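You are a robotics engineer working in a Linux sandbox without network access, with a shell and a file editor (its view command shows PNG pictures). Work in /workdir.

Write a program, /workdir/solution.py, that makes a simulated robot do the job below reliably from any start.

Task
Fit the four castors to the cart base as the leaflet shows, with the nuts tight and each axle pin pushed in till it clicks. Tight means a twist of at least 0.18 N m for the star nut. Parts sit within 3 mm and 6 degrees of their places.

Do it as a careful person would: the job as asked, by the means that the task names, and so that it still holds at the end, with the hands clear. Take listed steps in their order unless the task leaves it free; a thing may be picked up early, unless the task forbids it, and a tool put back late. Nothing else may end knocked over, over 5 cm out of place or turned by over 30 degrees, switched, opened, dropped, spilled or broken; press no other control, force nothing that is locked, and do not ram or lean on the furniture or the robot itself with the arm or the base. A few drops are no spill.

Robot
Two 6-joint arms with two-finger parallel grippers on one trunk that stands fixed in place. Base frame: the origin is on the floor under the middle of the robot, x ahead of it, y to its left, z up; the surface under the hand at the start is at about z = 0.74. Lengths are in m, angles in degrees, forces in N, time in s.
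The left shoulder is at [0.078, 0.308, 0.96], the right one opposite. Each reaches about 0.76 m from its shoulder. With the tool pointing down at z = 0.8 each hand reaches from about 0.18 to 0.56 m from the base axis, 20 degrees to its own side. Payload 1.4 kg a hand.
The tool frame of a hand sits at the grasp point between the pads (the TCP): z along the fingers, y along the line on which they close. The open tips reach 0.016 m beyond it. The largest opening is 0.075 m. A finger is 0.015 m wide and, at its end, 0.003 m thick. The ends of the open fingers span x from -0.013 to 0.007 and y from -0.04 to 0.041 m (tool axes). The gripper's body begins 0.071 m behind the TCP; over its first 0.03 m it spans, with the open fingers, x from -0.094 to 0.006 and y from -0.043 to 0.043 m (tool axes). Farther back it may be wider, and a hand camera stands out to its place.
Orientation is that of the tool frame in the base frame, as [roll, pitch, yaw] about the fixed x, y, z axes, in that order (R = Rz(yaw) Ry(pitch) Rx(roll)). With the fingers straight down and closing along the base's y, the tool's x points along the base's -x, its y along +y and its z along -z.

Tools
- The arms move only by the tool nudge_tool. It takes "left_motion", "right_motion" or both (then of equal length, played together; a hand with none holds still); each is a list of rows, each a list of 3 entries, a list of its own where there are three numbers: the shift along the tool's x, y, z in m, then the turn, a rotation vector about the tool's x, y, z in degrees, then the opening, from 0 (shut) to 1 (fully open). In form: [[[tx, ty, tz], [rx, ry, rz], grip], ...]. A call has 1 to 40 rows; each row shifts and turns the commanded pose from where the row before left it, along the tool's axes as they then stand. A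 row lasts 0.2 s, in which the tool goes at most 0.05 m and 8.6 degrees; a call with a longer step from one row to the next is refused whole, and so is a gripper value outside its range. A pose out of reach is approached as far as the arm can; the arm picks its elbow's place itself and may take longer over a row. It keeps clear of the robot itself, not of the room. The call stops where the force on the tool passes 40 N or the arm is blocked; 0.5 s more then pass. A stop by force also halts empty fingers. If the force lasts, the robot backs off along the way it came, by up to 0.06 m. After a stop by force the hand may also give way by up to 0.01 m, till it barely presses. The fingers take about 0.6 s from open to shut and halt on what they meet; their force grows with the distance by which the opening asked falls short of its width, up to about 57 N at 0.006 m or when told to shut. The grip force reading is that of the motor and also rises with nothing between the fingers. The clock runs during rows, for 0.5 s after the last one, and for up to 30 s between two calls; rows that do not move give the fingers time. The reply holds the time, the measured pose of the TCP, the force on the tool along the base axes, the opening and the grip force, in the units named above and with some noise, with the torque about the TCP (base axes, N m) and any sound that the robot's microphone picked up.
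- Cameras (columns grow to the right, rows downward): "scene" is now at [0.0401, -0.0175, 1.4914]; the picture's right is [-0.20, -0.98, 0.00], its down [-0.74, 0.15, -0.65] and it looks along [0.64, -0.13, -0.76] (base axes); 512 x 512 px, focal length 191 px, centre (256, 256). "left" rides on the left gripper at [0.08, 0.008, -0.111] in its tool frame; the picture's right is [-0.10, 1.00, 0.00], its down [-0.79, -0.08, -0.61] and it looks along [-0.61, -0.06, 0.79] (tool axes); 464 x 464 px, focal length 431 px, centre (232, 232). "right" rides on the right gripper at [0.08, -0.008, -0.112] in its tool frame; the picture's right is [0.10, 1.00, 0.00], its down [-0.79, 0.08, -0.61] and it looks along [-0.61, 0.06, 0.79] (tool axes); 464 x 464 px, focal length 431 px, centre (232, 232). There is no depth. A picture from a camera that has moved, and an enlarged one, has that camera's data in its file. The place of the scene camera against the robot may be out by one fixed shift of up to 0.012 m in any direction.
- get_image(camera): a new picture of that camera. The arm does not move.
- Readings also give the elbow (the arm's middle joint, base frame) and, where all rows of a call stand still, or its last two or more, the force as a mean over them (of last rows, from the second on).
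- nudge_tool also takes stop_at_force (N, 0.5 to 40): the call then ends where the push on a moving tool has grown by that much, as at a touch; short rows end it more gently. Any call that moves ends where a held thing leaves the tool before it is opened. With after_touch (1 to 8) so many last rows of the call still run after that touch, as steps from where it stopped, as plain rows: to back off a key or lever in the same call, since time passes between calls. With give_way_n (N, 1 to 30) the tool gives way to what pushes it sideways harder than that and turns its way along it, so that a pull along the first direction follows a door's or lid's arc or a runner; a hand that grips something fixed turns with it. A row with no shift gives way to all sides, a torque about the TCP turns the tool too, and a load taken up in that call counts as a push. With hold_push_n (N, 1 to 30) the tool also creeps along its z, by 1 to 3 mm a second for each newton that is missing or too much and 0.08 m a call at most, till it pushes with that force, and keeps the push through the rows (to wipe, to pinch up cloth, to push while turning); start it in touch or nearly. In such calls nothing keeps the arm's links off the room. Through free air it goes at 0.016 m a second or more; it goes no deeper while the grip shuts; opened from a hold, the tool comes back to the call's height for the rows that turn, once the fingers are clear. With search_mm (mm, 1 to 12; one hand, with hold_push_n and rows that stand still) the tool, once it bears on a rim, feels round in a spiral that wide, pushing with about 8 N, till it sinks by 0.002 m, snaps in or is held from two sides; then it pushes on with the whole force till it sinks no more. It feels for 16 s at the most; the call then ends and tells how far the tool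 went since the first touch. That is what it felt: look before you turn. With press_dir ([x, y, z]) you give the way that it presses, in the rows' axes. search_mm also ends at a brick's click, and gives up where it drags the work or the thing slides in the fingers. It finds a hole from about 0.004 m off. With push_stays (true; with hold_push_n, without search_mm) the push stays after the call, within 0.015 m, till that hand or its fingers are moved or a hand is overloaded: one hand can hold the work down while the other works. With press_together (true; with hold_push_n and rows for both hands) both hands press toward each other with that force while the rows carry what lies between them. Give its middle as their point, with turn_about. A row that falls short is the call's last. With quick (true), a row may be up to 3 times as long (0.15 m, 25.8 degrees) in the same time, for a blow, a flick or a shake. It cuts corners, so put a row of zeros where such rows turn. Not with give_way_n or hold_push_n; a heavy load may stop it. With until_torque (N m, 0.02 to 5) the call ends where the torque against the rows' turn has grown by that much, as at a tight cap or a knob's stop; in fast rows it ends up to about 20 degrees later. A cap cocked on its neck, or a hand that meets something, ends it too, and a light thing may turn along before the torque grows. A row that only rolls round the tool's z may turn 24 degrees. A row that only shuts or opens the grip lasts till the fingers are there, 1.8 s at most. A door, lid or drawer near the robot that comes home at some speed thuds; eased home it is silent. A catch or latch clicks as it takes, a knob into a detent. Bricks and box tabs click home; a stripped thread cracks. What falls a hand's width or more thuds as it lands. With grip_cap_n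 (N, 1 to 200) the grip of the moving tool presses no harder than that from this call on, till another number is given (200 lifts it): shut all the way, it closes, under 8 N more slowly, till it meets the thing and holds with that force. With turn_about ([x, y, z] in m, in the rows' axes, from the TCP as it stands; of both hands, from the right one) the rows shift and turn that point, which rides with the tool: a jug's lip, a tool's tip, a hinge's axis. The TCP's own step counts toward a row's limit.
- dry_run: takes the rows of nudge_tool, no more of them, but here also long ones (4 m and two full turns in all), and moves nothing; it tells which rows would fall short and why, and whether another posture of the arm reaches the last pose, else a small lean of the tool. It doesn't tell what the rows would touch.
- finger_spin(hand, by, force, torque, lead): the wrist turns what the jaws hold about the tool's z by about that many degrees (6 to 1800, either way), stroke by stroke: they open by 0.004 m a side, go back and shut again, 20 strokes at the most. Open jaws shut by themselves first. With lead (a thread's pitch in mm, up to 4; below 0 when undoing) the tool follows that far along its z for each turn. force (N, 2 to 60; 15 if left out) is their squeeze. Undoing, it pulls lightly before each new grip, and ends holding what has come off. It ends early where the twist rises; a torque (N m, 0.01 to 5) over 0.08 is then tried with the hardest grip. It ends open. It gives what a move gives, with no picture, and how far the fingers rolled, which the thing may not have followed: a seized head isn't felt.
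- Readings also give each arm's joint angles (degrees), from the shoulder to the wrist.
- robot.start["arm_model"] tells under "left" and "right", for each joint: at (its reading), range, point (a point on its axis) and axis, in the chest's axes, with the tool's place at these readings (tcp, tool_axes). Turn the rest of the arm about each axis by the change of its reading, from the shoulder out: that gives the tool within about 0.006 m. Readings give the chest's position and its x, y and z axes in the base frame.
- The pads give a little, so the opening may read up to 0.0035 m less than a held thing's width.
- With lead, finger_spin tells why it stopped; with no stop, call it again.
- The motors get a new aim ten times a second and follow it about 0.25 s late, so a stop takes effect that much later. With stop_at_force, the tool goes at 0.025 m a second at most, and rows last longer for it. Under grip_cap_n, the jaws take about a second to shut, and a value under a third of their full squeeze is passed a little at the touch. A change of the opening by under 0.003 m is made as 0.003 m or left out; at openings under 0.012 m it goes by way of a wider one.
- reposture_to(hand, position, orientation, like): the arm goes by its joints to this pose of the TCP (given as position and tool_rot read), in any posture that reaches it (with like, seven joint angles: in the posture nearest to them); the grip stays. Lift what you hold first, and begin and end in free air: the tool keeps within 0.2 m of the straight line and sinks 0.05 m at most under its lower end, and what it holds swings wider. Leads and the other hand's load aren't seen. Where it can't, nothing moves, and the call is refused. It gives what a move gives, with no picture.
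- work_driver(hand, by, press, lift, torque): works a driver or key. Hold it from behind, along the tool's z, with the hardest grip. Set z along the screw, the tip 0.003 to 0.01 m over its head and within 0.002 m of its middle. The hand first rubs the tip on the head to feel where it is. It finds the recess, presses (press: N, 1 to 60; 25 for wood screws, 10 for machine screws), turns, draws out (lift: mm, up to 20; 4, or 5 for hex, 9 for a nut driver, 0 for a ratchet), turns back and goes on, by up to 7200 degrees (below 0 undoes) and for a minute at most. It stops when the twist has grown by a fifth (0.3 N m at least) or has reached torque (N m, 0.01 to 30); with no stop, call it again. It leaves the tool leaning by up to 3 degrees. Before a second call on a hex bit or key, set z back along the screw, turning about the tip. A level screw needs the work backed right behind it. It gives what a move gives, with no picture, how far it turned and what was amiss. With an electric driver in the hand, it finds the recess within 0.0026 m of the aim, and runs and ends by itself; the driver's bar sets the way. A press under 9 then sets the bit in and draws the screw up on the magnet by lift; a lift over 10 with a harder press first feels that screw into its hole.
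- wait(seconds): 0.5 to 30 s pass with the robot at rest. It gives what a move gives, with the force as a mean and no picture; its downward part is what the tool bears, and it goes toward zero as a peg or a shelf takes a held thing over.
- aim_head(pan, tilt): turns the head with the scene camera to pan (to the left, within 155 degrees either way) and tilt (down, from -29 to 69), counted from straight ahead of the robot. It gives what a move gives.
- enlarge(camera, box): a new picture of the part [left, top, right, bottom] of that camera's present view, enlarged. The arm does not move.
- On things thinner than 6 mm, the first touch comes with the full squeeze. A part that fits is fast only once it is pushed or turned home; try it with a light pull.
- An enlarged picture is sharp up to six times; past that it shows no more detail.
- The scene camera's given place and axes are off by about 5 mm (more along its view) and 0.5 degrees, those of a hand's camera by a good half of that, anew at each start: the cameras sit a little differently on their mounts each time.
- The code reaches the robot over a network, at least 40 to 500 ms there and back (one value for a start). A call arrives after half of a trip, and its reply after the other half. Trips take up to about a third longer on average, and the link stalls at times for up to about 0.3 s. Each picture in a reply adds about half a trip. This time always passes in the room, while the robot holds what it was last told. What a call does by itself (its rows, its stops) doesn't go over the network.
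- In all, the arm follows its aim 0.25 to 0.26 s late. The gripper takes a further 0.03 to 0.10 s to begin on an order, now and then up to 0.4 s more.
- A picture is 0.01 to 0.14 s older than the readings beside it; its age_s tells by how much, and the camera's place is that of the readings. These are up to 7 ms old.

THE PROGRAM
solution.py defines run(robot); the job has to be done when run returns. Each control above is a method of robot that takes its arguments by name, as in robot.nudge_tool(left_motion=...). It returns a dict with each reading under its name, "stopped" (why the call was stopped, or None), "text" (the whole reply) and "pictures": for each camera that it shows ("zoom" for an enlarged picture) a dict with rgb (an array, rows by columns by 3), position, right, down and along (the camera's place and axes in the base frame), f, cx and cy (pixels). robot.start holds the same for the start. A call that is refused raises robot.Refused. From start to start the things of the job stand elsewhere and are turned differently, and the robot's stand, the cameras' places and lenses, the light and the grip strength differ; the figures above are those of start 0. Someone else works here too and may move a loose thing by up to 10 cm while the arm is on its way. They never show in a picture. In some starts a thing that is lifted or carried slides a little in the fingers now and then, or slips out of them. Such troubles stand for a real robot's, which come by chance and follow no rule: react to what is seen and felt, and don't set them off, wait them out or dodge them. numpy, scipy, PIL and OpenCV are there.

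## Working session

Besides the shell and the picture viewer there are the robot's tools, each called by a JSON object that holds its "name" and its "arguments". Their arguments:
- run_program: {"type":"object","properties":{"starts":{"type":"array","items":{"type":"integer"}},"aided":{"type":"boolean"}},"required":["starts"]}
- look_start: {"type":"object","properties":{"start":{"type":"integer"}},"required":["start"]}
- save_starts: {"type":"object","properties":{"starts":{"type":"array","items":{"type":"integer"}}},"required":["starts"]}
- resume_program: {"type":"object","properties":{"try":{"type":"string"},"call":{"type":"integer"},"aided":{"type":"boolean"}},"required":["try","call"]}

Start 0 reads:
time: 0.0
left_position: [0.2898, 0.421, 0.9996]
left_tool_rot: [179.3, -0.3, -179.9]
left_ft_force: [0.1, 0.2, 0.0]
left_wrist_torque: [0.03, -0.02, 0.01]
left_finger_gap: 0.0749
left_grip_force: 0.1
left_joint angles: [-23.5, 6.0, 0.0, 93.9, 80.1, 90.7, -23.3]
left_elbow: [0.104, 0.3189, 1.2229]
right_position: [0.3525, -0.2461, 0.9734]
right_tool_rot: [179.5, 0.1, -180.0]
right_ft_force: [-0.3, -0.5, 0.0]
right_wrist_torque: [0.03, -0.04, -0.02]
right_finger_gap: 0.0749
right_grip_force: 0.1
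right_joint angles: [8.9, 14.9, 0.0, 89.2, 75.8, 89.6, 8.9]
right_elbow: [0.147, -0.2859, 1.215]
chest position: [-0.0001, -0.0, 0.9598]
chest axes: [[1.0, 0.0, 0.0], [0.0, 1.0, 0.0], [0.0, 0.0, 1.0]]
head pan, tilt: [-11.5, 49.2]
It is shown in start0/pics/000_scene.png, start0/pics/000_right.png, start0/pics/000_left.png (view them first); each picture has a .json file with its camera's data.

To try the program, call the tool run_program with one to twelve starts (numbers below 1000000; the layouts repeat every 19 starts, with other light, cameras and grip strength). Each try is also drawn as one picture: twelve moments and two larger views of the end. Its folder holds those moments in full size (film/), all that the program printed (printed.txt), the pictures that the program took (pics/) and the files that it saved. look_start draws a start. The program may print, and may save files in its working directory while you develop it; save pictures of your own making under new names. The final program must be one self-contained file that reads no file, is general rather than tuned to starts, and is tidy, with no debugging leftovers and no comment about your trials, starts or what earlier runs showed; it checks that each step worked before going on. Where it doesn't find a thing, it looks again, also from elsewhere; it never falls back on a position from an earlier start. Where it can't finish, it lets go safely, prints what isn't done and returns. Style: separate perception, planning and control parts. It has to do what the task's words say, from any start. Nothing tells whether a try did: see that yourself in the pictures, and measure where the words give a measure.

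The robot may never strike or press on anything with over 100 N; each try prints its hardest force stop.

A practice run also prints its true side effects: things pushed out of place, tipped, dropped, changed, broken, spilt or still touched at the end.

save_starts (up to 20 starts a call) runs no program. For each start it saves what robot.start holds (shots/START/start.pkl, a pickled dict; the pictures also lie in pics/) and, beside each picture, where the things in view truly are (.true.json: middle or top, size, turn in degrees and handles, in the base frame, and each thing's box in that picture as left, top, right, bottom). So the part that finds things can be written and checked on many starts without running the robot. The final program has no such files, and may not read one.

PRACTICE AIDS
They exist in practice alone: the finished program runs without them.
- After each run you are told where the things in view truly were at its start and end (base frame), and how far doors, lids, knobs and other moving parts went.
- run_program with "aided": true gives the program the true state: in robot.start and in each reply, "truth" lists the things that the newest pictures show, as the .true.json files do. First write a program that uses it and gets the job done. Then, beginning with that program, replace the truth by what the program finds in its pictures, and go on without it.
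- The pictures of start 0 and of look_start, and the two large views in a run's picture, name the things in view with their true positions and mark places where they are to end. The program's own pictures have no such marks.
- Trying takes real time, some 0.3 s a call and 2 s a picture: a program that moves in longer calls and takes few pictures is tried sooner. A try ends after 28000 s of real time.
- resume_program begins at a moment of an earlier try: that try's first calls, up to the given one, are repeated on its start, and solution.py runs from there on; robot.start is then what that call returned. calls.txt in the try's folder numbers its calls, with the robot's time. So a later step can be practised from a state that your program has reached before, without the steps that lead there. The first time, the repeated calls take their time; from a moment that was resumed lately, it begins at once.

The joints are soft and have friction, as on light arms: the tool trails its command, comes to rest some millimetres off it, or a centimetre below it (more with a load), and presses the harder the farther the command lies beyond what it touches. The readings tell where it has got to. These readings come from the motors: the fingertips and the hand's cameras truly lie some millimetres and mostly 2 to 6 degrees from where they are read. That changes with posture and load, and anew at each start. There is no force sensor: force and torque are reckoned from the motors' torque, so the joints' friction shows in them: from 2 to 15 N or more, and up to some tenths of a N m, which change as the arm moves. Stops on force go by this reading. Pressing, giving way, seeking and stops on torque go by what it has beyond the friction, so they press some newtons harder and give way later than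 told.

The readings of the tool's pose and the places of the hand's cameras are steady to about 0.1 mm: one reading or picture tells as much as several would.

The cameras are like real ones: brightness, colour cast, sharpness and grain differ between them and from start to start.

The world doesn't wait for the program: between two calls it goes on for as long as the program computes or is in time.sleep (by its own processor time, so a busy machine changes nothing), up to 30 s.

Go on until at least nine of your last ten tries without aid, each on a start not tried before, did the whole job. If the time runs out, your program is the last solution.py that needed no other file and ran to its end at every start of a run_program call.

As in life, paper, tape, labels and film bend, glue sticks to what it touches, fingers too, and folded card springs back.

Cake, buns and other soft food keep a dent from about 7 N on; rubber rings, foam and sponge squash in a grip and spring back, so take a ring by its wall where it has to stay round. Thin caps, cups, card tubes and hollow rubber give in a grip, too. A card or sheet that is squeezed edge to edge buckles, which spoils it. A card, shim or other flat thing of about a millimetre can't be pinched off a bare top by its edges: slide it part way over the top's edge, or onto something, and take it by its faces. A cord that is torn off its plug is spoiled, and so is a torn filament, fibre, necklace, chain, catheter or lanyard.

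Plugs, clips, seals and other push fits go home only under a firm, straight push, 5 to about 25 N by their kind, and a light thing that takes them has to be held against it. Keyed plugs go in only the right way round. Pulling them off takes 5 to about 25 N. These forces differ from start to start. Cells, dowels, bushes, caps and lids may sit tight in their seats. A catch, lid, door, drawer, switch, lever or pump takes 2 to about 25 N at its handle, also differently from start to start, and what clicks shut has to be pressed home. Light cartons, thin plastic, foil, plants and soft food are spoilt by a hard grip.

```bash
cd /workdir; ls -laR . | head -50; cat start0/pics/*.json; python3 -c "import numpy, scipy, cv2, PIL; print(numpy.__version__, scipy.__version__, cv2.__version__, PIL.__version__)"; nproc; free -g
```

```text
.:
total 16
drwxr-xr-x  4 agent agent 4096 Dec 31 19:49 .
drwxr-xr-x 22 root  root  4096 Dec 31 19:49 ..
drwxr-xr-x  2 agent agent 4096 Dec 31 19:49 pics
drwxr-xr-x  3 agent agent 4096 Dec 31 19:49 start0

./pics:
total 8
drwxr-xr-x 2 agent agent 4096 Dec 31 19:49 .
drwxr-xr-x 4 agent agent 4096 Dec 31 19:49 ..

./start0:
total 12
drwxr-xr-x 3 agent agent 4096 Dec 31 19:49 .
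drwxr-xr-x 4 agent agent 4096 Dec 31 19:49 ..
drwxr-xr-x 2 agent agent 4096 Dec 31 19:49 pics

./start0/pics:
total 900
drwxr-xr-x 2 agent agent   4096 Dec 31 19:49 .
drwxr-xr-x 3 agent agent   4096 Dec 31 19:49 ..
-rw-r--r-- 1 agent agent    198 Jan  1  1970 000_left.json
-rw-r--r-- 1 agent agent 223406 Jan  1  1970 000_left.png
-rw-r--r-- 1 agent agent    199 Jan  1  1970 000_right.json
-rw-r--r-- 1 agent agent 277635 Jan  1  1970 000_right.png
-rw-r--r-- 1 agent agent    195 Jan  1  1970 000_scene.json
-rw-r--r-- 1 agent agent 396149 Jan  1  1970 000_scene.png
{"position": [0.2092, 0.4272, 1.1102], "right": [0.0956, 0.9954, 0.0119], "down": [0.7895, -0.0831, 0.6082], "along": [0.6063, -0.0487, -0.7937], "f": 430.9, "cx": 232.0, "cy": 232.0, "age_s": 0.02}{"position": [0.2718, -0.2555, 1.0845], "right": [-0.0978, 0.9952, 0.0087], "down": [0.7858, 0.0718, 0.6144], "along": [0.6108, 0.0669, -0.7889], "f": 430.9, "cx": 232.0, "cy": 232.0, "age_s": 0.044}{"position": [0.0401, -0.0175, 1.4914], "right": [-0.1991, -0.98, 0.0], "down": [-0.7422, 0.1508, -0.653], "along": [0.6399, -0.13, -0.7574], "f": 191.1, "cx": 256.0, "cy": 256.0, "age_s": 0.039}2.3.5 1.16.1 4.12.0 12.3.0
2
               total        used        free      shared  buff/cache   available
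Mem:               3           0           3           0           0           3
Swap:              0           0           0
```

View /workdir/start0/pics/000_scene.png

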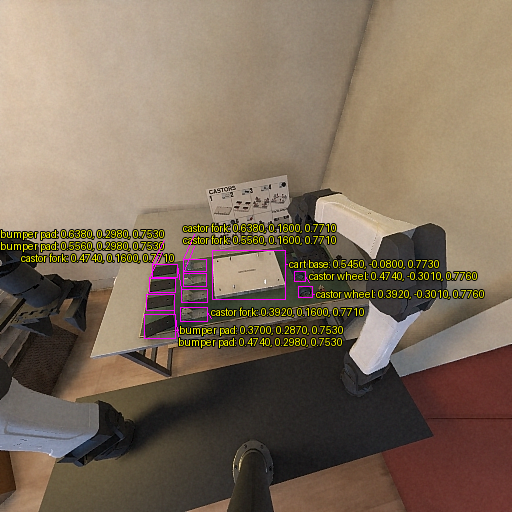

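View /workdir/start0/pics/000_right.png

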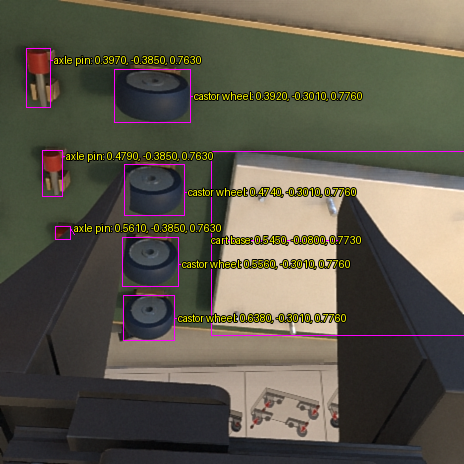

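View /workdir/start0/pics/000_left.png

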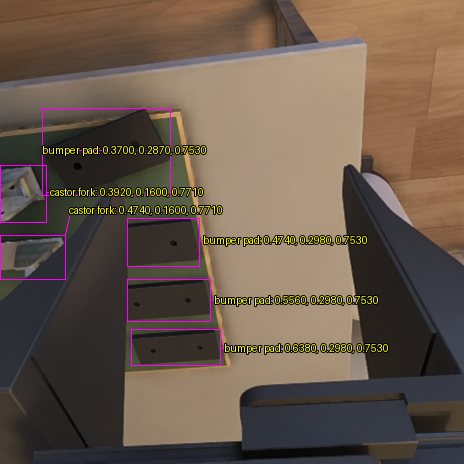

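{"name": "save_starts", "arguments": {"starts": [0,1,2,3,4,5,6,7,8,9,10,11,12,13,14,15,16,17,18]}}

```text
shots/0: start.pkl, pics/000_scene.true.json, pics/000_right.true.json, pics/000_left.true.json
shots/1: start.pkl, pics/000_scene.true.json, pics/000_right.true.json, pics/000_left.true.json
shots/2: start.pkl, pics/000_scene.true.json, pics/000_right.true.json, pics/000_left.true.json
shots/3: start.pkl, pics/000_scene.true.json, pics/000_right.true.json, pics/000_left.true.json
shots/4: start.pkl, pics/000_scene.true.json, pics/000_right.true.json, pics/000_left.true.json
shots/5: start.pkl, pics/000_scene.true.json, pics/000_right.true.json, pics/000_left.true.json
shots/6: start.pkl, pics/000_scene.true.json, pics/000_right.true.json, pics/000_left.true.json
shots/7: start.pkl, pics/000_scene.true.json, pics/000_right.true.json, pics/000_left.true.json
shots/8: start.pkl, pics/000_scene.true.json, pics/000_right.true.json, pics/000_left.true.json
shots/9: start.pkl, pics/000_scene.true.json, pics/000_right.true.json, pics/000_left.true.json
shots/10: start.pkl, pics/000_scene.true.json, pics/000_right.true.json, pics/000_left.true.json
shots/11: start.pkl, pics/000_scene.true.json, pics/000_right.true.json, pics/000_left.true.json
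shots/12: start.pkl, pics/000_scene.true.json, pics/000_right.true.json, pics/000_left.true.json
shots/13: start.pkl, pics/000_scene.true.json, pics/000_right.true.json, pics/000_left.true.json
shots/14: start.pkl, pics/000_scene.true.json, pics/000_right.true.json, pics/000_left.true.json
shots/15: start.pkl, pics/000_scene.true.json, pics/000_right.true.json, pics/000_left.true.json
shots/16: start.pkl, pics/000_scene.true.json, pics/000_right.true.json, pics/000_left.true.json
shots/17: start.pkl, pics/000_scene.true.json, pics/000_right.true.json, pics/000_left.true.json
shots/18: start.pkl, pics/000_scene.true.json, pics/000_right.true.json, pics/000_left.true.json
```

```bash
cd /workdir; ls -R shots | head -40; cat shots/0/pics/000_scene.true.json; echo; cat shots/0/pics/000_right.true.json
```

```text
shots:
0
1
10
11
12
13
14
15
16
17
18
2
3
4
5
6
7
8
9

shots/0:
pics
start.pkl

shots/0/pics:
000_left.json
000_left.png
000_left.true.json
000_right.json
000_right.png
000_right.true.json
000_scene.json
000_scene.png
000_scene.true.json

shots/1:
pics
start.pkl

{"time_s": 0.0, "things": [{"name": "cart base", "centre": [0.545, -0.08, 0.773], "size": [0.304, 0.204, 0.049], "yaw": -90.0, "tilt": 0, "foot_top_z": [0.749, 0.798], "box": [212, 250, 285, 299]}, {"name": "bumper pad", "centre": [0.37, 0.287, 0.753], "size": [0.104, 0.05, 0.008], "yaw": 104.0, "tilt": 0, "foot_top_z": [0.749, 0.757], "box": [144, 314, 175, 338]}, {"name": "castor fork", "centre": [0.392, 0.16, 0.771], "size": [0.104, 0.044, 0.036], "yaw": -90.0, "tilt": 90, "foot_top_z": [0.749, 0.793], "box": [180, 307, 207, 321]}, {"name": "castor wheel", "centre": [0.392, -0.301, 0.776], "size": [0.054, 0.054, 0.02], "yaw": -90.0, "tilt": 90, "foot_top_z": [0.748, 0.804], "box": [298, 286, 312, 297]},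 {"name": "bumper pad", "centre": [0.474, 0.298, 0.753], "size": [0.104, 0.05, 0.008], "yaw": -90.0, "tilt": 0, "foot_top_z": [0.749, 0.757], "box": [146, 294, 174, 310]}, {"name": "castor fork", "centre": [0.474, 0.16, 0.771], "size": [0.104, 0.044, 0.036], "yaw": -90.0, "tilt": 90, "foot_top_z": [0.749, 0.793], "box": [181, 289, 207, 302]}, {"name": "castor wheel", "centre": [0.474, -0.301, 0.776], "size": [0.054, 0.054, 0.02], "yaw": -90.0, "tilt": 90, "foot_top_z": [0.747, 0.804], "box": [294, 271, 305, 281]}, {"name": "bumper pad", "centre": [0.556, 0.298, 0.753], "size": [0.104, 0.05, 0.008], "yaw": -90.0, "tilt": 0, "foot_top_z": [0.749, 0.757], "box": [149, 278, 175, 292]}, {"name": "castor fork", "centre": [0.556, 0.16, 0.771], "size": [0.104, 0.044, 0.036], "yaw": -90.0, "tilt": 90, "foot_top_z": [0.749, 0.793], "box": [183, 273, 206, 286]}, {"name": "castor wheel", "centre": [0.556, -0.301, 0.776], "size": [0.054, 0.054, 0.02], "yaw": -90.0, "tilt": 90, "foot_top_z": [0.747, 0.804]}, {"name": "bumper pad", "centre": [0.638, 0.298, 0.753], "size": [0.104, 0.05, 0.008], "yaw": -90.0, "tilt": 0, "foot_top_z": [0.749, 0.757], "box": [152, 264, 177, 277]}, {"name": "castor fork", "centre": [0.638, 0.16, 0.771], "size": [0.104, 0.044, 0.036], "yaw": -90.0, "tilt": 90, "foot_top_z": [0.749, 0.793], "box": [183, 259, 206, 271]}, {"name": "castor wheel", "centre": [0.638, -0.301, 0.776], "size": [0.054, 0.054, 0.02], "yaw": -90.0, "tilt": 90, "foot_top_z": [0.747, 0.804]}, {"name": "axle pin", "centre": [0.397, -0.385, 0.763], "size": [0.014, 0.014, 0.042], "yaw": -90.0, "tilt": 90, "foot_top_z": [0.756, 0.771]}, {"name": "axle pin", "centre": [0.479, -0.385, 0.763], "size": [0.014, 0.014, 0.042], "yaw": -90.0, "tilt": 90, "foot_top_z": [0.756, 0.771]}, {"name": "axle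 pin", "centre": [0.561, -0.385, 0.763], "size": [0.014, 0.014, 0.042], "yaw": -90.0, "tilt": 90, "foot_top_z": [0.756, 0.771]}]}
{"time_s": 0.0, "things": [{"name": "cart base", "centre": [0.545, -0.08, 0.773], "size": [0.304, 0.204, 0.049], "yaw": -90.0, "tilt": 0, "foot_top_z": [0.749, 0.798], "box": [211, 151, 464, 335]}, {"name": "bumper pad", "centre": [0.37, 0.287, 0.753], "size": [0.104, 0.05, 0.008], "yaw": 104.0, "tilt": 0, "foot_top_z": [0.749, 0.757]}, {"name": "castor fork", "centre": [0.392, 0.16, 0.771], "size": [0.104, 0.044, 0.036], "yaw": -90.0, "tilt": 90, "foot_top_z": [0.749, 0.793]}, {"name": "castor wheel", "centre": [0.392, -0.301, 0.776], "size": [0.054, 0.054, 0.02], "yaw": -90.0, "tilt": 90, "foot_top_z": [0.748, 0.804], "box": [114, 69, 190, 122]}, {"name": "bumper pad", "centre": [0.474, 0.298, 0.753], "size": [0.104, 0.05, 0.008], "yaw": -90.0, "tilt": 0, "foot_top_z": [0.749, 0.757]}, {"name": "castor fork", "centre": [0.474, 0.16, 0.771], "size": [0.104, 0.044, 0.036], "yaw": -90.0, "tilt": 90, "foot_top_z": [0.749, 0.793]}, {"name": "castor wheel", "centre": [0.474, -0.301, 0.776], "size": [0.054, 0.054, 0.02], "yaw": -90.0, "tilt": 90, "foot_top_z": [0.747, 0.804], "box": [124, 164, 184, 215]}, {"name": "bumper pad", "centre": [0.556, 0.298, 0.753], "size": [0.104, 0.05, 0.008], "yaw": -90.0, "tilt": 0, "foot_top_z": [0.749, 0.757]}, {"name": "castor fork", "centre": [0.556, 0.16, 0.771], "size": [0.104, 0.044, 0.036], "yaw": -90.0, "tilt": 90, "foot_top_z": [0.749, 0.793]}, {"name": "castor wheel", "centre": [0.556, -0.301, 0.776], "size": [0.054, 0.054, 0.02], "yaw": -90.0, "tilt": 90, "foot_top_z": [0.747, 0.804], "box": [122, 237, 178, 286]}, {"name": "bumper pad", "centre": [0.638, 0.298, 0.753], "size": [0.104, 0.05, 0.008], "yaw":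 -90.0, "tilt": 0, "foot_top_z": [0.749, 0.757]}, {"name": "castor fork", "centre": [0.638, 0.16, 0.771], "size": [0.104, 0.044, 0.036], "yaw": -90.0, "tilt": 90, "foot_top_z": [0.749, 0.793]}, {"name": "castor wheel", "centre": [0.638, -0.301, 0.776], "size": [0.054, 0.054, 0.02], "yaw": -90.0, "tilt": 90, "foot_top_z": [0.747, 0.804], "box": [123, 295, 174, 340]}, {"name": "axle pin", "centre": [0.397, -0.385, 0.763], "size": [0.014, 0.014, 0.042], "yaw": -90.0, "tilt": 90, "foot_top_z": [0.756, 0.771], "box": [26, 48, 50, 107]}, {"name": "axle pin", "centre": [0.479, -0.385, 0.763], "size": [0.014, 0.014, 0.042], "yaw": -90.0, "tilt": 90, "foot_top_z": [0.756, 0.771], "box": [42, 150, 62, 196]}, {"name": "axle pin", "centre": [0.561, -0.385, 0.763], "size": [0.014, 0.014, 0.042], "yaw": -90.0, "tilt": 90, "foot_top_z": [0.756, 0.771], "box": [55, 226, 70, 239]}]}
```

```bash
cd /workdir; python3 -c "
import pickle, json
s=pickle.load(open('shots/0/start.pkl','rb'))
for k,v in s.items():
    if k=='pictures':
        for c,p in v.items(): print(c,{a:(b if a!='rgb' else b.shape) for a,b in p.items()})
    else: print(k,':',v)
"
python3 - <<'E'
from PIL import Image
ims=[Image.open(f'/workdir/shots/{i}/pics/000_scene.png').crop((76,130,436,400)) for i in range(19)]
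W=Image.new('RGB',(360*5,270*4))
for i,im in enumerate(ims): W.paste(im,((i%5)*360,(i//5)*270))
W.save('/workdir/pics/all_scene.png')
E
```

```text
stopped : None
text : time: 0.0
left_position: [0.2898, 0.421, 0.9996]
left_tool_rot: [179.3, -0.3, -179.9]
left_ft_force: [0.1, 0.2, 0.0]
left_wrist_torque: [0.03, -0.02, 0.01]
left_finger_gap: 0.0749
left_grip_force: 0.1
left_joint angles: [-23.5, 6.0, 0.0, 93.9, 80.1, 90.7, -23.3]
left_elbow: [0.104, 0.3189, 1.2229]
right_position: [0.3525, -0.2461, 0.9734]
right_tool_rot: [179.5, 0.1, -180.0]
right_ft_force: [-0.3, -0.5, 0.0]
right_wrist_torque: [0.03, -0.04, -0.02]
right_finger_gap: 0.0749
right_grip_force: 0.1
right_joint angles: [8.9, 14.9, 0.0, 89.2, 75.8, 89.6, 8.9]
right_elbow: [0.147, -0.2859, 1.215]
chest position: [-0.0001, -0.0, 0.9598]
chest axes: [[1.0, 0.0, 0.0], [0.0, 1.0, 0.0], [0.0, 0.0, 1.0]]
head pan, tilt: [-11.5, 49.2]
time : 0.0
left_position : [0.2898, 0.421, 0.9996]
left_tool_rot : [179.3, -0.3, -179.9]
left_ft_force : [0.1, 0.2, 0.0]
left_wrist_torque : [0.03, -0.02, 0.01]
left_finger_gap : 0.0749
left_grip_force : 0.1
left_joint angles : [-23.5, 6.0, 0.0, 93.9, 80.1, 90.7, -23.3]
left_elbow : [0.104, 0.3189, 1.2229]
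right_position : [0.3525, -0.2461, 0.9734]
right_tool_rot : [179.5, 0.1, -180.0]
right_ft_force : [-0.3, -0.5, 0.0]
right_wrist_torque : [0.03, -0.04, -0.02]
right_finger_gap : 0.0749
right_grip_force : 0.1
right_joint angles : [8.9, 14.9, 0.0, 89.2, 75.8, 89.6, 8.9]
right_elbow : [0.147, -0.2859, 1.215]
chest position : [-0.0001, -0.0, 0.9598]
chest axes : [[1.0, 0.0, 0.0], [0.0, 1.0, 0.0], [0.0, 0.0, 1.0]]
head pan, tilt : [-11.5, 49.2]
scene {'position': array([ 0.0401, -0.0175,  1.4914]), 'right': array([-0.1991, -0.98  ,  0.    ]), 'down': array([-0.7422,  0.1508, -0.653 ]), 'along': array([ 0.6399, -0.13  , -0.7574]), 'f': 191.1, 'cx': 256.0, 'cy': 256.0, 'age_s': 0.039, 'rgb': (512, 512, 3)}
right {'position': array([ 0.2718, -0.2555,  1.0845]), 'right': array([-0.0978,  0.9952,  0.0087]), 'down': array([0.7858, 0.0718, 0.6144]), 'along': array([ 0.6108,  0.0669, -0.7889]), 'f': 430.9, 'cx': 232.0, 'cy': 232.0, 'age_s': 0.044, 'rgb': (464, 464, 3)}
left {'position': array([0.2092, 0.4272, 1.1102]), 'right': array([0.0956, 0.9954, 0.0119]), 'down': array([ 0.7895, -0.0831,  0.6082]), 'along': array([ 0.6063, -0.0487, -0.7937]), 'f': 430.9, 'cx': 232.0, 'cy': 232.0, 'age_s': 0.02, 'rgb': (464, 464, 3)}
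arm_model : {'left': {'at': [-23.46, 5.98, 0.0, 93.91, 80.07, 90.72, -23.34], 'range': [[-148.0, 173.0], [-88.0, 118.0], [0.0, 0.0], [2.0, 175.0], [-88.0, 88.0], [2.0, 178.0], [-118.0, 118.0]], 'point': [[0.06, 0.3, -0.0409], [0.0784, 0.3079, 0.0], [0.0784, 0.3079, 0.0], [0.1036, 0.3189, 0.2626], [0.3345, 0.4191, 0.2796], [0.3707, 0.4348, 0.2056], [0.3343, 0.4195, 0.1703]], 'axis': [[0.0, 0.0, -1.0], [-0.3981, 0.9173, 0.0], [0.0, 0.0, 0.0], [-0.3981, 0.9173, 0.0], [-0.3981, 0.9173, 0.0], [0.9173, 0.3981, 0.0006], [0.0045, -0.0118, 0.9999]], 'slides': [False, False, False, False, False, False, False], 'tcp': [0.2898, 0.421, 0.0395], 'tool_axes': [[-1.0, -0.0022, 0.0044], [-0.0021, 0.9999, 0.0118], [-0.0045, 0.0118, -0.9999]]}, 'right': {'at': [8.88, 14.89, 0.0, 89.19, 75.76, 89.55, 8.86], 'range': [[-148.0, 173.0], [-88.0, 118.0], [0.0, 0.0], [2.0, 175.0], [-88.0, 88.0], [2.0, 178.0], [-118.0, 118.0]], 'point': [[0.06, -0.3, -0.0409], [0.0798, -0.2969, 0.0], [0.0798, -0.2969, 0.0], [0.1468, -0.2864, 0.2551], [0.396, -0.2475, 0.2537], [0.4352, -0.2414, 0.1799], [0.3963, -0.2472, 0.1445]], 'axis': [[0.0, 0.0, 1.0], [-0.1543, 0.988, 0.0], [0.0, 0.0, 0.0], [-0.1543, 0.988, 0.0], [-0.1543, 0.988, 0.0], [-0.988, -0.1543, -0.0028], [0.0015, 0.0082, -1.0]], 'slides': [False, False, False, False, False, False, False], 'tcp': [0.3525, -0.2461, 0.0134], 'tool_axes': [[-1.0, -0.0003, -0.0015], [-0.0003, 1.0, 0.0082], [0.0015, 0.0082, -1.0]]}}
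```

View /workdir/pics/all_scene.png

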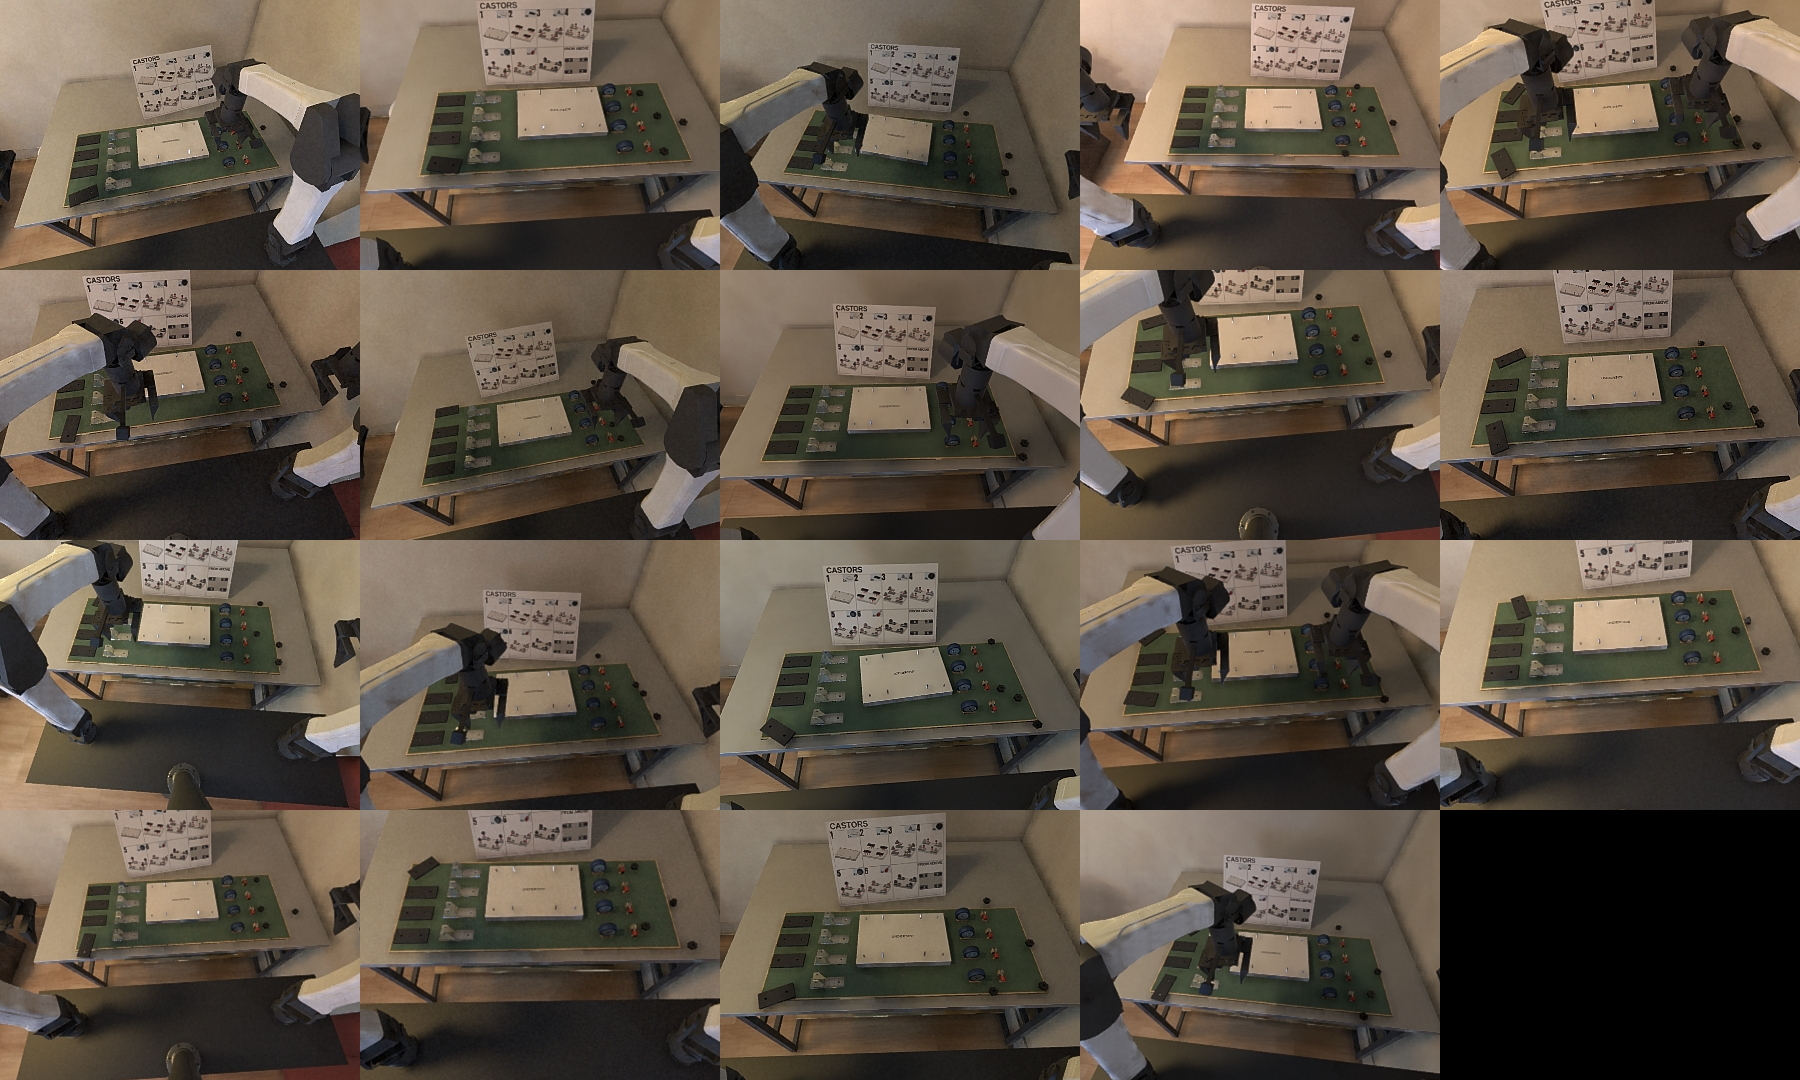

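```bash
cd /workdir; python3 - <<'E'
import json,pickle
for i in range(19):
    seen={}
    for c in ('scene','left','right'):
        t=json.load(open(f'shots/{i}/pics/000_{c}.true.json'))
        for th in t['things']:
            seen[(th['name'],tuple(th['centre']))]=th
    s=pickle.load(open(f'shots/{i}/start.pkl','rb'))
    print('==',i,'L',s['left_position'],'R',s['right_position'],s['head pan, tilt'],s['chest position'],s['pictures']['scene']['f'],s['pictures']['left']['f'],s['pictures']['scene']['position'])
    names=sorted(set(k[0] for k in seen))
    for n in names:
        L=[v for k,v in sorted(seen.items()) if k[0]==n]
        print('  ',n,L[0]['size'],L[0]['foot_top_z'],' | '.join(f"{v['centre'][0]:.3f},{v['centre'][1]:.3f} y{v['yaw']:.0f} t{v['tilt']}" for v in L))
E
```

```text
== 0 L [0.2898, 0.421, 0.9996] R [0.3525, -0.2461, 0.9734] [-11.5, 49.2] [-0.0001, -0.0, 0.9598] 191.1 430.9 [ 0.0401 -0.0175  1.4914]
   axle pin [0.014, 0.014, 0.042] [0.756, 0.771] 0.397,-0.385 y-90 t90 | 0.479,-0.385 y-90 t90 | 0.561,-0.385 y-90 t90
   bumper pad [0.104, 0.05, 0.008] [0.749, 0.757] 0.370,0.287 y104 t0 | 0.474,0.298 y-90 t0 | 0.556,0.298 y-90 t0 | 0.638,0.298 y-90 t0
   cart base [0.304, 0.204, 0.049] [0.749, 0.798] 0.545,-0.080 y-90 t0
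   castor fork [0.104, 0.044, 0.036] [0.749, 0.793] 0.392,0.160 y-90 t90 | 0.474,0.160 y-90 t90 | 0.556,0.160 y-90 t90 | 0.638,0.160 y-90 t90
   castor wheel [0.054, 0.054, 0.02] [0.748, 0.804] 0.392,-0.301 y-90 t90 | 0.474,-0.301 y-90 t90 | 0.556,-0.301 y-90 t90 | 0.638,-0.301 y-90 t90
== 1 L [0.2924, 0.4182, 0.9725] R [0.226, -0.5044, 0.9728] [-3.8, 57.0] [-0.0002, 0.0002, 0.9601] 245.3 430.9 [ 0.0323 -0.0052  1.4801]
   axle pin [0.014, 0.014, 0.042] [0.756, 0.771] 0.397,-0.385 y-90 t90
   bumper pad [0.104, 0.05, 0.008] [0.749, 0.757] 0.374,0.283 y80 t0 | 0.474,0.298 y-90 t0 | 0.556,0.298 y-90 t0 | 0.638,0.298 y-90 t0
   cart base [0.304, 0.204, 0.049] [0.749, 0.798] 0.554,-0.107 y-90 t0
   castor fork [0.104, 0.044, 0.036] [0.749, 0.793] 0.392,0.160 y-90 t90 | 0.474,0.160 y-90 t90 | 0.556,0.160 y-90 t90 | 0.638,0.160 y-90 t90
   castor wheel [0.054, 0.054, 0.02] [0.747, 0.804] 0.392,-0.301 y-90 t90 | 0.474,-0.301 y-90 t90 | 0.556,-0.301 y-90 t90 | 0.638,-0.301 y-90 t90
   star nut [0.028, 0.025, 0.016] [0.749, 0.765] 0.375,-0.432 y-42 t0 | 0.518,-0.456 y-34 t0
== 2 L [0.3366, 0.2041, 0.9736] R [0.2743, -0.4445, 0.9722] [6.5, 51.4] [0.0001, 0.0002, 0.9598] 201.0 430.9 [0.0389 0.0096 1.4881]
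   axle pin [0.014, 0.014, 0.042] [0.756, 0.771] 0.479,-0.235 y-90 t90
   bumper pad [0.104, 0.05, 0.008] [0.749, 0.757] 0.392,0.448 y-90 t0 | 0.474,0.448 y-90 t0 | 0.556,0.448 y-90 t0
   cart base [0.304, 0.204, 0.049] [0.749, 0.798] 0.554,0.081 y85 t0
   castor fork [0.104, 0.044, 0.036] [0.749, 0.793] 0.392,0.310 y-90 t90 | 0.474,0.310 y-90 t90 | 0.556,0.310 y-90 t90 | 0.638,0.310 y-90 t90
   castor wheel [0.054, 0.054, 0.02] [0.747, 0.804] 0.392,-0.151 y-90 t90 | 0.474,-0.151 y-90 t90 | 0.556,-0.151 y-90 t90 | 0.638,-0.151 y-90 t90
   star nut [0.028, 0.025, 0.016] [0.739, 0.76] 0.365,-0.380 y80 t10 | 0.434,-0.364 y140 t0 | 0.520,-0.401 y77 t0
== 3 L [0.29, 0.4218, 0.9707] R [0.2286, -0.5012, 0.9718] [1.0, 58.4] [0.0001, 0.0, 0.9601] 207.8 430.9 [3.0500e-02 1.3000e-03 1.4781e+00]
   axle pin [0.014, 0.014, 0.042] [0.756, 0.771] 0.482,-0.383 y-89 t90
   bumper pad [0.104, 0.05, 0.008] [0.749, 0.757] 0.385,0.299 y-89 t0 | 0.467,0.300 y-89 t0 | 0.549,0.301 y-89 t0 | 0.630,0.303 y-89 t0
   cart base [0.304, 0.204, 0.049] [0.749, 0.798] 0.543,-0.077 y-89 t0
   castor fork [0.104, 0.044, 0.036] [0.749, 0.793] 0.387,0.161 y-89 t90 | 0.469,0.162 y-89 t90 | 0.551,0.163 y-89 t90 | 0.633,0.165 y-89 t90
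   castor wheel [0.054, 0.054, 0.02] [0.747, 0.804] 0.394,-0.300 y-89 t90 | 0.476,-0.298 y-89 t90 | 0.558,-0.297 y-89 t90 | 0.640,-0.296 y-89 t90
   star nut [0.028, 0.025, 0.016] [0.749, 0.765] 0.348,-0.307 y-46 t0 | 0.556,-0.459 y126 t0
== 4 L [0.3128, 0.1188, 0.9739] R [0.3235, -0.2233, 0.9734] [-6.3, 58.3] [-0.0002, 0.0002, 0.96] 234.0 430.9 [ 0.0303 -0.0083  1.4784]
   axle pin [0.014, 0.014, 0.042] [0.756, 0.771] 0.397,-0.335 y-90 t90
   bumper pad [0.104, 0.05, 0.008] [0.749, 0.757] 0.369,0.346 y-150 t0 | 0.474,0.348 y-90 t0 | 0.556,0.348 y-90 t0 | 0.666,0.349 y-28 t0
   cart base [0.304, 0.204, 0.049] [0.749, 0.798] 0.545,-0.030 y-90 t0
   castor fork [0.104, 0.044, 0.036] [0.749, 0.793] 0.392,0.210 y-90 t90 | 0.474,0.210 y-90 t90 | 0.556,0.210 y-90 t90 | 0.638,0.210 y-90 t90
   castor wheel [0.054, 0.054, 0.02] [0.747, 0.804] 0.392,-0.251 y-90 t90 | 0.474,-0.251 y-90 t90 | 0.556,-0.251 y-90 t90 | 0.638,-0.251 y-90 t90
   star nut [0.028, 0.025, 0.016] [0.74, 0.756] 0.349,-0.508 y155 t0 | 0.365,-0.440 y155 t0
== 5 L [0.2673, 0.0587, 0.974] R [0.2441, -0.4833, 0.9697] [-8.6, 59.7] [-0.0, 0.0, 0.96] 209.9 430.9 [ 0.028  -0.0111  1.4765]
   axle pin [0.014, 0.014, 0.042] [0.756, 0.771] 0.397,-0.335 y-90 t90
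   bumper pad [0.104, 0.05, 0.008] [0.749, 0.757] 0.368,0.331 y-9 t0 | 0.474,0.348 y-90 t0 | 0.556,0.348 y-90 t0
   cart base [0.304, 0.204, 0.049] [0.749, 0.798] 0.545,-0.030 y-90 t0
   castor fork [0.104, 0.044, 0.036] [0.749, 0.793] 0.392,0.210 y-90 t90 | 0.474,0.210 y-90 t90 | 0.556,0.210 y-90 t90 | 0.638,0.210 y-90 t90
   castor wheel [0.054, 0.054, 0.02] [0.748, 0.804] 0.392,-0.251 y-90 t90 | 0.474,-0.251 y-90 t90 | 0.556,-0.251 y-90 t90 | 0.638,-0.251 y-90 t90
   star nut [0.028, 0.025, 0.016] [0.749, 0.765] 0.429,-0.451 y-33 t0 | 0.431,-0.510 y-137 t0 | 0.519,-0.375 y13 t0
== 6 L [0.2903, 0.4213, 1.0115] R [0.3392, -0.2834, 0.9737] [-10.5, 48.6] [-0.0001, 0.0, 0.9601] 195.9 430.9 [ 0.0411 -0.0161  1.4923]
   axle pin [0.014, 0.014, 0.042] [0.756, 0.771] 0.397,-0.385 y-90 t90
   bumper pad [0.104, 0.05, 0.008] [0.749, 0.757] 0.392,0.298 y-90 t0 | 0.474,0.298 y-90 t0 | 0.556,0.298 y-90 t0 | 0.670,0.305 y94 t0
   cart base [0.304, 0.204, 0.049] [0.749, 0.798] 0.545,-0.080 y-90 t0
   castor fork [0.104, 0.044, 0.036] [0.749, 0.793] 0.392,0.160 y-90 t90 | 0.474,0.160 y-90 t90 | 0.556,0.160 y-90 t90 | 0.638,0.160 y-90 t90
   castor wheel [0.054, 0.054, 0.02] [0.747, 0.804] 0.392,-0.301 y-90 t90 | 0.474,-0.301 y-90 t90 | 0.556,-0.301 y-90 t90 | 0.638,-0.301 y-90 t90
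   star nut [0.028, 0.025, 0.016] [0.749, 0.765] 0.384,-0.428 y66 t0 | 0.455,-0.420 y12 t0
== 7 L [0.2638, 0.4599, 1.0148] R [0.2948, -0.1559, 1.0063] [-1.5, 51.6] [0.0, 0.0001, 0.9599] 218.5 430.9 [ 0.0391 -0.0022  1.4878]
   axle pin [0.014, 0.014, 0.042] [0.756, 0.771] 0.398,-0.279 y-91 t90
   bumper pad [0.104, 0.05, 0.008] [0.749, 0.757] 0.401,0.404 y-91 t0 | 0.483,0.403 y-91 t0 | 0.565,0.402 y-91 t0 | 0.647,0.401 y-91 t0
   cart base [0.304, 0.204, 0.049] [0.749, 0.798] 0.550,0.024 y-91 t0
   castor fork [0.104, 0.044, 0.036] [0.749, 0.793] 0.400,0.266 y-91 t90 | 0.482,0.265 y-91 t90 | 0.564,0.264 y-91 t90 | 0.646,0.263 y-91 t90
   castor wheel [0.054, 0.054, 0.02] [0.747, 0.804] 0.394,-0.195 y-91 t90 | 0.476,-0.196 y-91 t90 | 0.558,-0.197 y-91 t90 | 0.640,-0.198 y-91 t90
   star nut [0.028, 0.025, 0.016] [0.74, 0.756] 0.338,-0.434 y-98 t0 | 0.388,-0.459 y170 t0
== 8 L [0.3148, 0.1151, 0.9736] R [0.2457, -0.4826, 0.971] [-5.1, 66.3] [0.0, 0.0001, 0.9599] 233.3 430.9 [ 0.0191 -0.0058  1.4684]
   axle pin [0.014, 0.014, 0.042] [0.756, 0.771] 0.396,-0.332 y-90 t90
   bumper pad [0.104, 0.05, 0.008] [0.749, 0.757] 0.356,0.369 y61 t0 | 0.478,0.351 y-90 t0 | 0.560,0.350 y-90 t0 | 0.676,0.338 y107 t0
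   cart base [0.304, 0.204, 0.049] [0.749, 0.798] 0.546,-0.028 y-90 t0
   castor fork [0.104, 0.044, 0.036] [0.749, 0.793] 0.395,0.214 y-90 t90 | 0.477,0.213 y-90 t90 | 0.559,0.212 y-90 t90 | 0.641,0.212 y-90 t90
   castor wheel [0.054, 0.054, 0.02] [0.747, 0.804] 0.392,-0.247 y-90 t90 | 0.474,-0.248 y-90 t90 | 0.556,-0.248 y-90 t90 | 0.638,-0.249 y-90 t90
   star nut [0.028, 0.025, 0.016] [0.749, 0.765] 0.421,-0.429 y52 t0 | 0.449,-0.509 y47 t0
== 9 L [0.2789, 0.4396, 1.0165] R [0.2442, -0.4831, 0.9723] [-4.8, 57.1] [0.0, -0.0, 0.96] 258.7 430.9 [ 0.0321 -0.0066  1.48  ]
   axle pin [0.014, 0.014, 0.042] [0.756, 0.771] 0.397,-0.335 y-90 t90
   bumper pad [0.104, 0.05, 0.008] [0.749, 0.757] 0.364,0.333 y-159 t0 | 0.474,0.348 y-90 t0 | 0.556,0.348 y-90 t0 | 0.679,0.340 y-62 t0
   cart base [0.304, 0.204, 0.049] [0.749, 0.798] 0.545,-0.030 y-90 t0
   castor fork [0.104, 0.044, 0.036] [0.749, 0.793] 0.392,0.210 y-90 t90 | 0.474,0.210 y-90 t90 | 0.556,0.210 y-90 t90 | 0.638,0.210 y-90 t90
   castor wheel [0.054, 0.054, 0.02] [0.747, 0.804] 0.392,-0.251 y-90 t90 | 0.474,-0.251 y-90 t90 | 0.556,-0.251 y-90 t90 | 0.638,-0.251 y-90 t90
   star nut [0.028, 0.025, 0.016] [0.738, 0.76] 0.400,-0.479 y156 t11 | 0.416,-0.395 y-14 t0
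== 10 L [0.3307, 0.2141, 0.973] R [0.2728, -0.4464, 0.9914] [3.5, 65.1] [0.0001, -0.0001, 0.9601] 196.7 430.9 [0.0209 0.0041 1.4697]
   axle pin [0.014, 0.014, 0.042] [0.756, 0.771] 0.397,-0.235 y-90 t90
   bumper pad [0.104, 0.05, 0.008] [0.749, 0.757] 0.392,0.448 y-90 t0 | 0.474,0.448 y-90 t0 | 0.556,0.448 y-90 t0 | 0.684,0.438 y-14 t0
   cart base [0.304, 0.204, 0.049] [0.749, 0.798] 0.545,0.070 y-90 t0
   castor fork [0.104, 0.044, 0.036] [0.749, 0.793] 0.392,0.310 y-90 t90 | 0.474,0.310 y-90 t90 | 0.556,0.310 y-90 t90 | 0.638,0.310 y-90 t90
   castor wheel [0.054, 0.054, 0.02] [0.747, 0.804] 0.392,-0.151 y-90 t90 | 0.474,-0.151 y-90 t90 | 0.556,-0.151 y-90 t90 | 0.638,-0.151 y-90 t90
   star nut [0.028, 0.025, 0.016] [0.738, 0.76] 0.476,-0.381 y-150 t10 | 0.521,-0.288 y-46 t0
== 11 L [0.3141, 0.1103, 0.9743] R [0.2469, -0.4866, 0.972] [-4.5, 48.3] [-0.0001, 0.0001, 0.9601] 219.3 430.9 [ 0.0426 -0.0069  1.4928]
   axle pin [0.014, 0.014, 0.042] [0.756, 0.771] 0.397,-0.335 y-90 t90
   bumper pad [0.104, 0.05, 0.008] [0.749, 0.757] 0.392,0.348 y-90 t0 | 0.474,0.348 y-90 t0 | 0.556,0.348 y-90 t0 | 0.681,0.315 y-179 t0
   cart base [0.304, 0.204, 0.049] [0.749, 0.798] 0.545,-0.030 y-90 t0
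   castor fork [0.104, 0.044, 0.036] [0.749, 0.793] 0.392,0.210 y-90 t90 | 0.474,0.210 y-90 t90 | 0.556,0.210 y-90 t90 | 0.638,0.210 y-90 t90
   castor wheel [0.054, 0.054, 0.02] [0.747, 0.804] 0.392,-0.251 y-90 t90 | 0.474,-0.251 y-90 t90 | 0.556,-0.251 y-90 t90 | 0.638,-0.251 y-90 t90
   star nut [0.028, 0.025, 0.016] [0.74, 0.756] 0.412,-0.485 y-170 t0 | 0.512,-0.469 y-43 t0
== 12 L [0.2807, 0.4377, 1.0055] R [0.2428, -0.4883, 0.9732] [-4.0, 52.3] [0.0001, -0.0, 0.9601] 246.0 430.9 [ 0.0382 -0.0058  1.4869]
   axle pin [0.014, 0.014, 0.042] [0.756, 0.771] 0.397,-0.335 y-90 t90
   bumper pad [0.104, 0.05, 0.008] [0.749, 0.757] 0.359,0.359 y57 t0 | 0.474,0.348 y-90 t0 | 0.556,0.348 y-90 t0 | 0.638,0.348 y-90 t0
   cart base [0.304, 0.204, 0.049] [0.749, 0.798] 0.542,-0.050 y95 t0
   castor fork [0.104, 0.044, 0.036] [0.749, 0.793] 0.392,0.210 y-90 t90 | 0.474,0.210 y-90 t90 | 0.556,0.210 y-90 t90 | 0.638,0.210 y-90 t90
   castor wheel [0.054, 0.054, 0.02] [0.747, 0.804] 0.392,-0.251 y-90 t90 | 0.474,-0.251 y-90 t90 | 0.556,-0.251 y-90 t90 | 0.638,-0.251 y-90 t90
   star nut [0.028, 0.025, 0.016] [0.731, 0.771] 0.328,-0.460 y-59 t53 | 0.421,-0.429 y166 t0
== 13 L [0.3175, 0.1003, 0.9742] R [0.3229, -0.2253, 0.9734] [-5.0, 56.9] [-0.0001, -0.0, 0.9601] 231.7 430.9 [ 0.0322 -0.0068  1.4802]
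   axle pin [0.014, 0.014, 0.042] [0.756, 0.771] 0.397,-0.335 y-90 t90 | 0.479,-0.335 y-90 t90
   bumper pad [0.104, 0.05, 0.008] [0.749, 0.757] 0.396,0.358 y-100 t0 | 0.474,0.348 y-90 t0 | 0.556,0.348 y-90 t0 | 0.673,0.370 y-44 t0
   cart base [0.304, 0.204, 0.049] [0.749, 0.798] 0.545,-0.030 y-90 t0
   castor fork [0.104, 0.044, 0.036] [0.749, 0.793] 0.392,0.210 y-90 t90 | 0.474,0.210 y-90 t90 | 0.556,0.210 y-90 t90 | 0.638,0.210 y-90 t90
   castor wheel [0.054, 0.054, 0.02] [0.747, 0.804] 0.392,-0.251 y-90 t90 | 0.474,-0.251 y-90 t90 | 0.556,-0.251 y-90 t90 | 0.638,-0.251 y-90 t90
   star nut [0.028, 0.025, 0.016] [0.732, 0.772] 0.331,-0.458 y-43 t62
== 14 L [0.2778, 0.4396, 0.9711] R [0.2442, -0.4837, 1.0055] [-4.0, 63.1] [0.0001, -0.0001, 0.96] 254.2 430.9 [ 0.0238 -0.0049  1.4721]
   axle pin [0.014, 0.014, 0.042] [0.756, 0.771] 0.397,-0.335 y-90 t90
   bumper pad [0.104, 0.05, 0.008] [0.749, 0.757] 0.392,0.348 y-90 t0 | 0.474,0.348 y-90 t0 | 0.556,0.348 y-90 t0 | 0.655,0.318 y21 t0
   cart base [0.304, 0.204, 0.049] [0.749, 0.798] 0.545,-0.030 y-90 t0
   castor fork [0.104, 0.044, 0.036] [0.749, 0.793] 0.392,0.210 y-90 t90 | 0.474,0.210 y-90 t90 | 0.556,0.210 y-90 t90 | 0.638,0.210 y-90 t90
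   castor wheel [0.054, 0.054, 0.02] [0.747, 0.804] 0.392,-0.251 y-90 t90 | 0.474,-0.251 y-90 t90 | 0.556,-0.251 y-90 t90 | 0.638,-0.251 y-90 t90
   star nut [0.028, 0.025, 0.016] [0.74, 0.756] 0.411,-0.504 y-16 t0 | 0.537,-0.483 y-66 t53
== 15 L [0.2811, 0.4425, 0.9719] R [0.2438, -0.4837, 0.9967] [-3.5, 63.2] [0.0001, -0.0002, 0.9599] 194.0 430.9 [ 0.0238 -0.0043  1.4721]
   axle pin [0.014, 0.014, 0.042] [0.756, 0.771] 0.479,-0.335 y-90 t90
   bumper pad [0.104, 0.05, 0.008] [0.749, 0.757] 0.360,0.363 y172 t0 | 0.474,0.348 y-90 t0 | 0.556,0.348 y-90 t0 | 0.638,0.348 y-90 t0
   cart base [0.304, 0.204, 0.049] [0.749, 0.798] 0.545,-0.030 y-90 t0
   castor fork [0.104, 0.044, 0.036] [0.749, 0.793] 0.392,0.210 y-90 t90 | 0.474,0.210 y-90 t90 | 0.556,0.210 y-90 t90 | 0.638,0.210 y-90 t90
   castor wheel [0.054, 0.054, 0.02] [0.748, 0.804] 0.392,-0.251 y-90 t90 | 0.474,-0.251 y-90 t90 | 0.556,-0.251 y-90 t90 | 0.638,-0.251 y-90 t90
   star nut [0.028, 0.025, 0.016] [0.749, 0.765] 0.400,-0.376 y-62 t0 | 0.484,-0.376 y-143 t0
== 16 L [0.2672, 0.4606, 0.9715] R [0.261, -0.4676, 0.9713] [-1.1, 62.9] [-0.0, 0.0, 0.96] 262.1 430.9 [ 2.4300e-02 -1.4000e-03  1.4725e+00]
   axle pin [0.014, 0.014, 0.042] [0.756, 0.771] 0.397,-0.285 y-90 t90
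   bumper pad [0.104, 0.05, 0.008] [0.749, 0.757] 0.392,0.398 y-90 t0 | 0.474,0.398 y-90 t0 | 0.556,0.398 y-90 t0 | 0.662,0.411 y-46 t0
   cart base [0.304, 0.204, 0.049] [0.749, 0.798] 0.545,0.020 y-90 t0
   castor fork [0.104, 0.044, 0.036] [0.749, 0.793] 0.392,0.260 y-90 t90 | 0.474,0.260 y-90 t90 | 0.556,0.260 y-90 t90 | 0.638,0.260 y-90 t90
   castor wheel [0.054, 0.054, 0.02] [0.747, 0.804] 0.392,-0.201 y-90 t90 | 0.474,-0.201 y-90 t90 | 0.556,-0.201 y-90 t90 | 0.638,-0.201 y-90 t90
   star nut [0.028, 0.025, 0.016] [0.74, 0.756] 0.347,-0.454 y-106 t0 | 0.410,-0.323 y147 t0
== 17 L [0.2787, 0.4395, 1.0067] R [0.2457, -0.4865, 0.9723] [-1.8, 54.3] [0.0, -0.0001, 0.96] 256.2 430.9 [ 0.0358 -0.0025  1.4839]
   axle pin [0.014, 0.014, 0.042] [0.756, 0.771] 0.397,-0.335 y-90 t90
   bumper pad [0.104, 0.05, 0.008] [0.749, 0.757] 0.353,0.356 y-70 t0 | 0.474,0.348 y-90 t0 | 0.556,0.348 y-90 t0 | 0.638,0.348 y-90 t0
   cart base [0.304, 0.204, 0.049] [0.749, 0.798] 0.545,-0.030 y-90 t0
   castor fork [0.104, 0.044, 0.036] [0.749, 0.793] 0.392,0.210 y-90 t90 | 0.474,0.210 y-90 t90 | 0.556,0.210 y-90 t90 | 0.638,0.210 y-90 t90
   castor wheel [0.054, 0.054, 0.02] [0.747, 0.804] 0.392,-0.251 y-90 t90 | 0.474,-0.251 y-90 t90 | 0.556,-0.251 y-90 t90 | 0.638,-0.251 y-90 t90
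   star nut [0.028, 0.025, 0.016] [0.749, 0.765] 0.344,-0.296 y-117 t0 | 0.357,-0.454 y-171 t0
== 18 L [0.3058, 0.1303, 0.9737] R [0.2609, -0.4678, 0.9718] [6.1, 50.0] [0.0001, 0.0, 0.9599] 210.4 430.9 [0.0405 0.0092 1.4902]
   axle pin [0.014, 0.014, 0.042] [0.756, 0.771] 0.397,-0.286 y-90 t90
   bumper pad [0.104, 0.05, 0.008] [0.749, 0.757] 0.359,0.408 y172 t0 | 0.472,0.397 y-90 t0 | 0.554,0.397 y-90 t0 | 0.664,0.414 y50 t0
   cart base [0.304, 0.204, 0.049] [0.749, 0.798] 0.544,0.019 y-90 t0
   castor fork [0.104, 0.044, 0.036] [0.749, 0.793] 0.391,0.259 y-90 t90 | 0.473,0.259 y-90 t90 | 0.555,0.259 y-90 t90 | 0.637,0.259 y-90 t90
   castor wheel [0.054, 0.054, 0.02] [0.747, 0.804] 0.392,-0.202 y-90 t90 | 0.474,-0.202 y-90 t90 | 0.556,-0.201 y-90 t90 | 0.638,-0.201 y-90 t90
   star nut [0.028, 0.025, 0.016] [0.731, 0.771] 0.331,-0.317 y130 t53 | 0.510,-0.404 y-6 t0
```

```bash
cd /workdir; cat > solution.py <<'E'
import numpy as np
from PIL import Image
def run(robot):
    r=robot.get_image(camera="scene")
    print(r['text'])
    r=robot.enlarge(camera="scene",box=[195,165,300,245])
    print(r['text'])
    r=robot.enlarge(camera="scene",box=[205,240,295,310])
    r=robot.enlarge(camera="scene",box=[135,250,225,345])
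E
```

```text
(no output)
```

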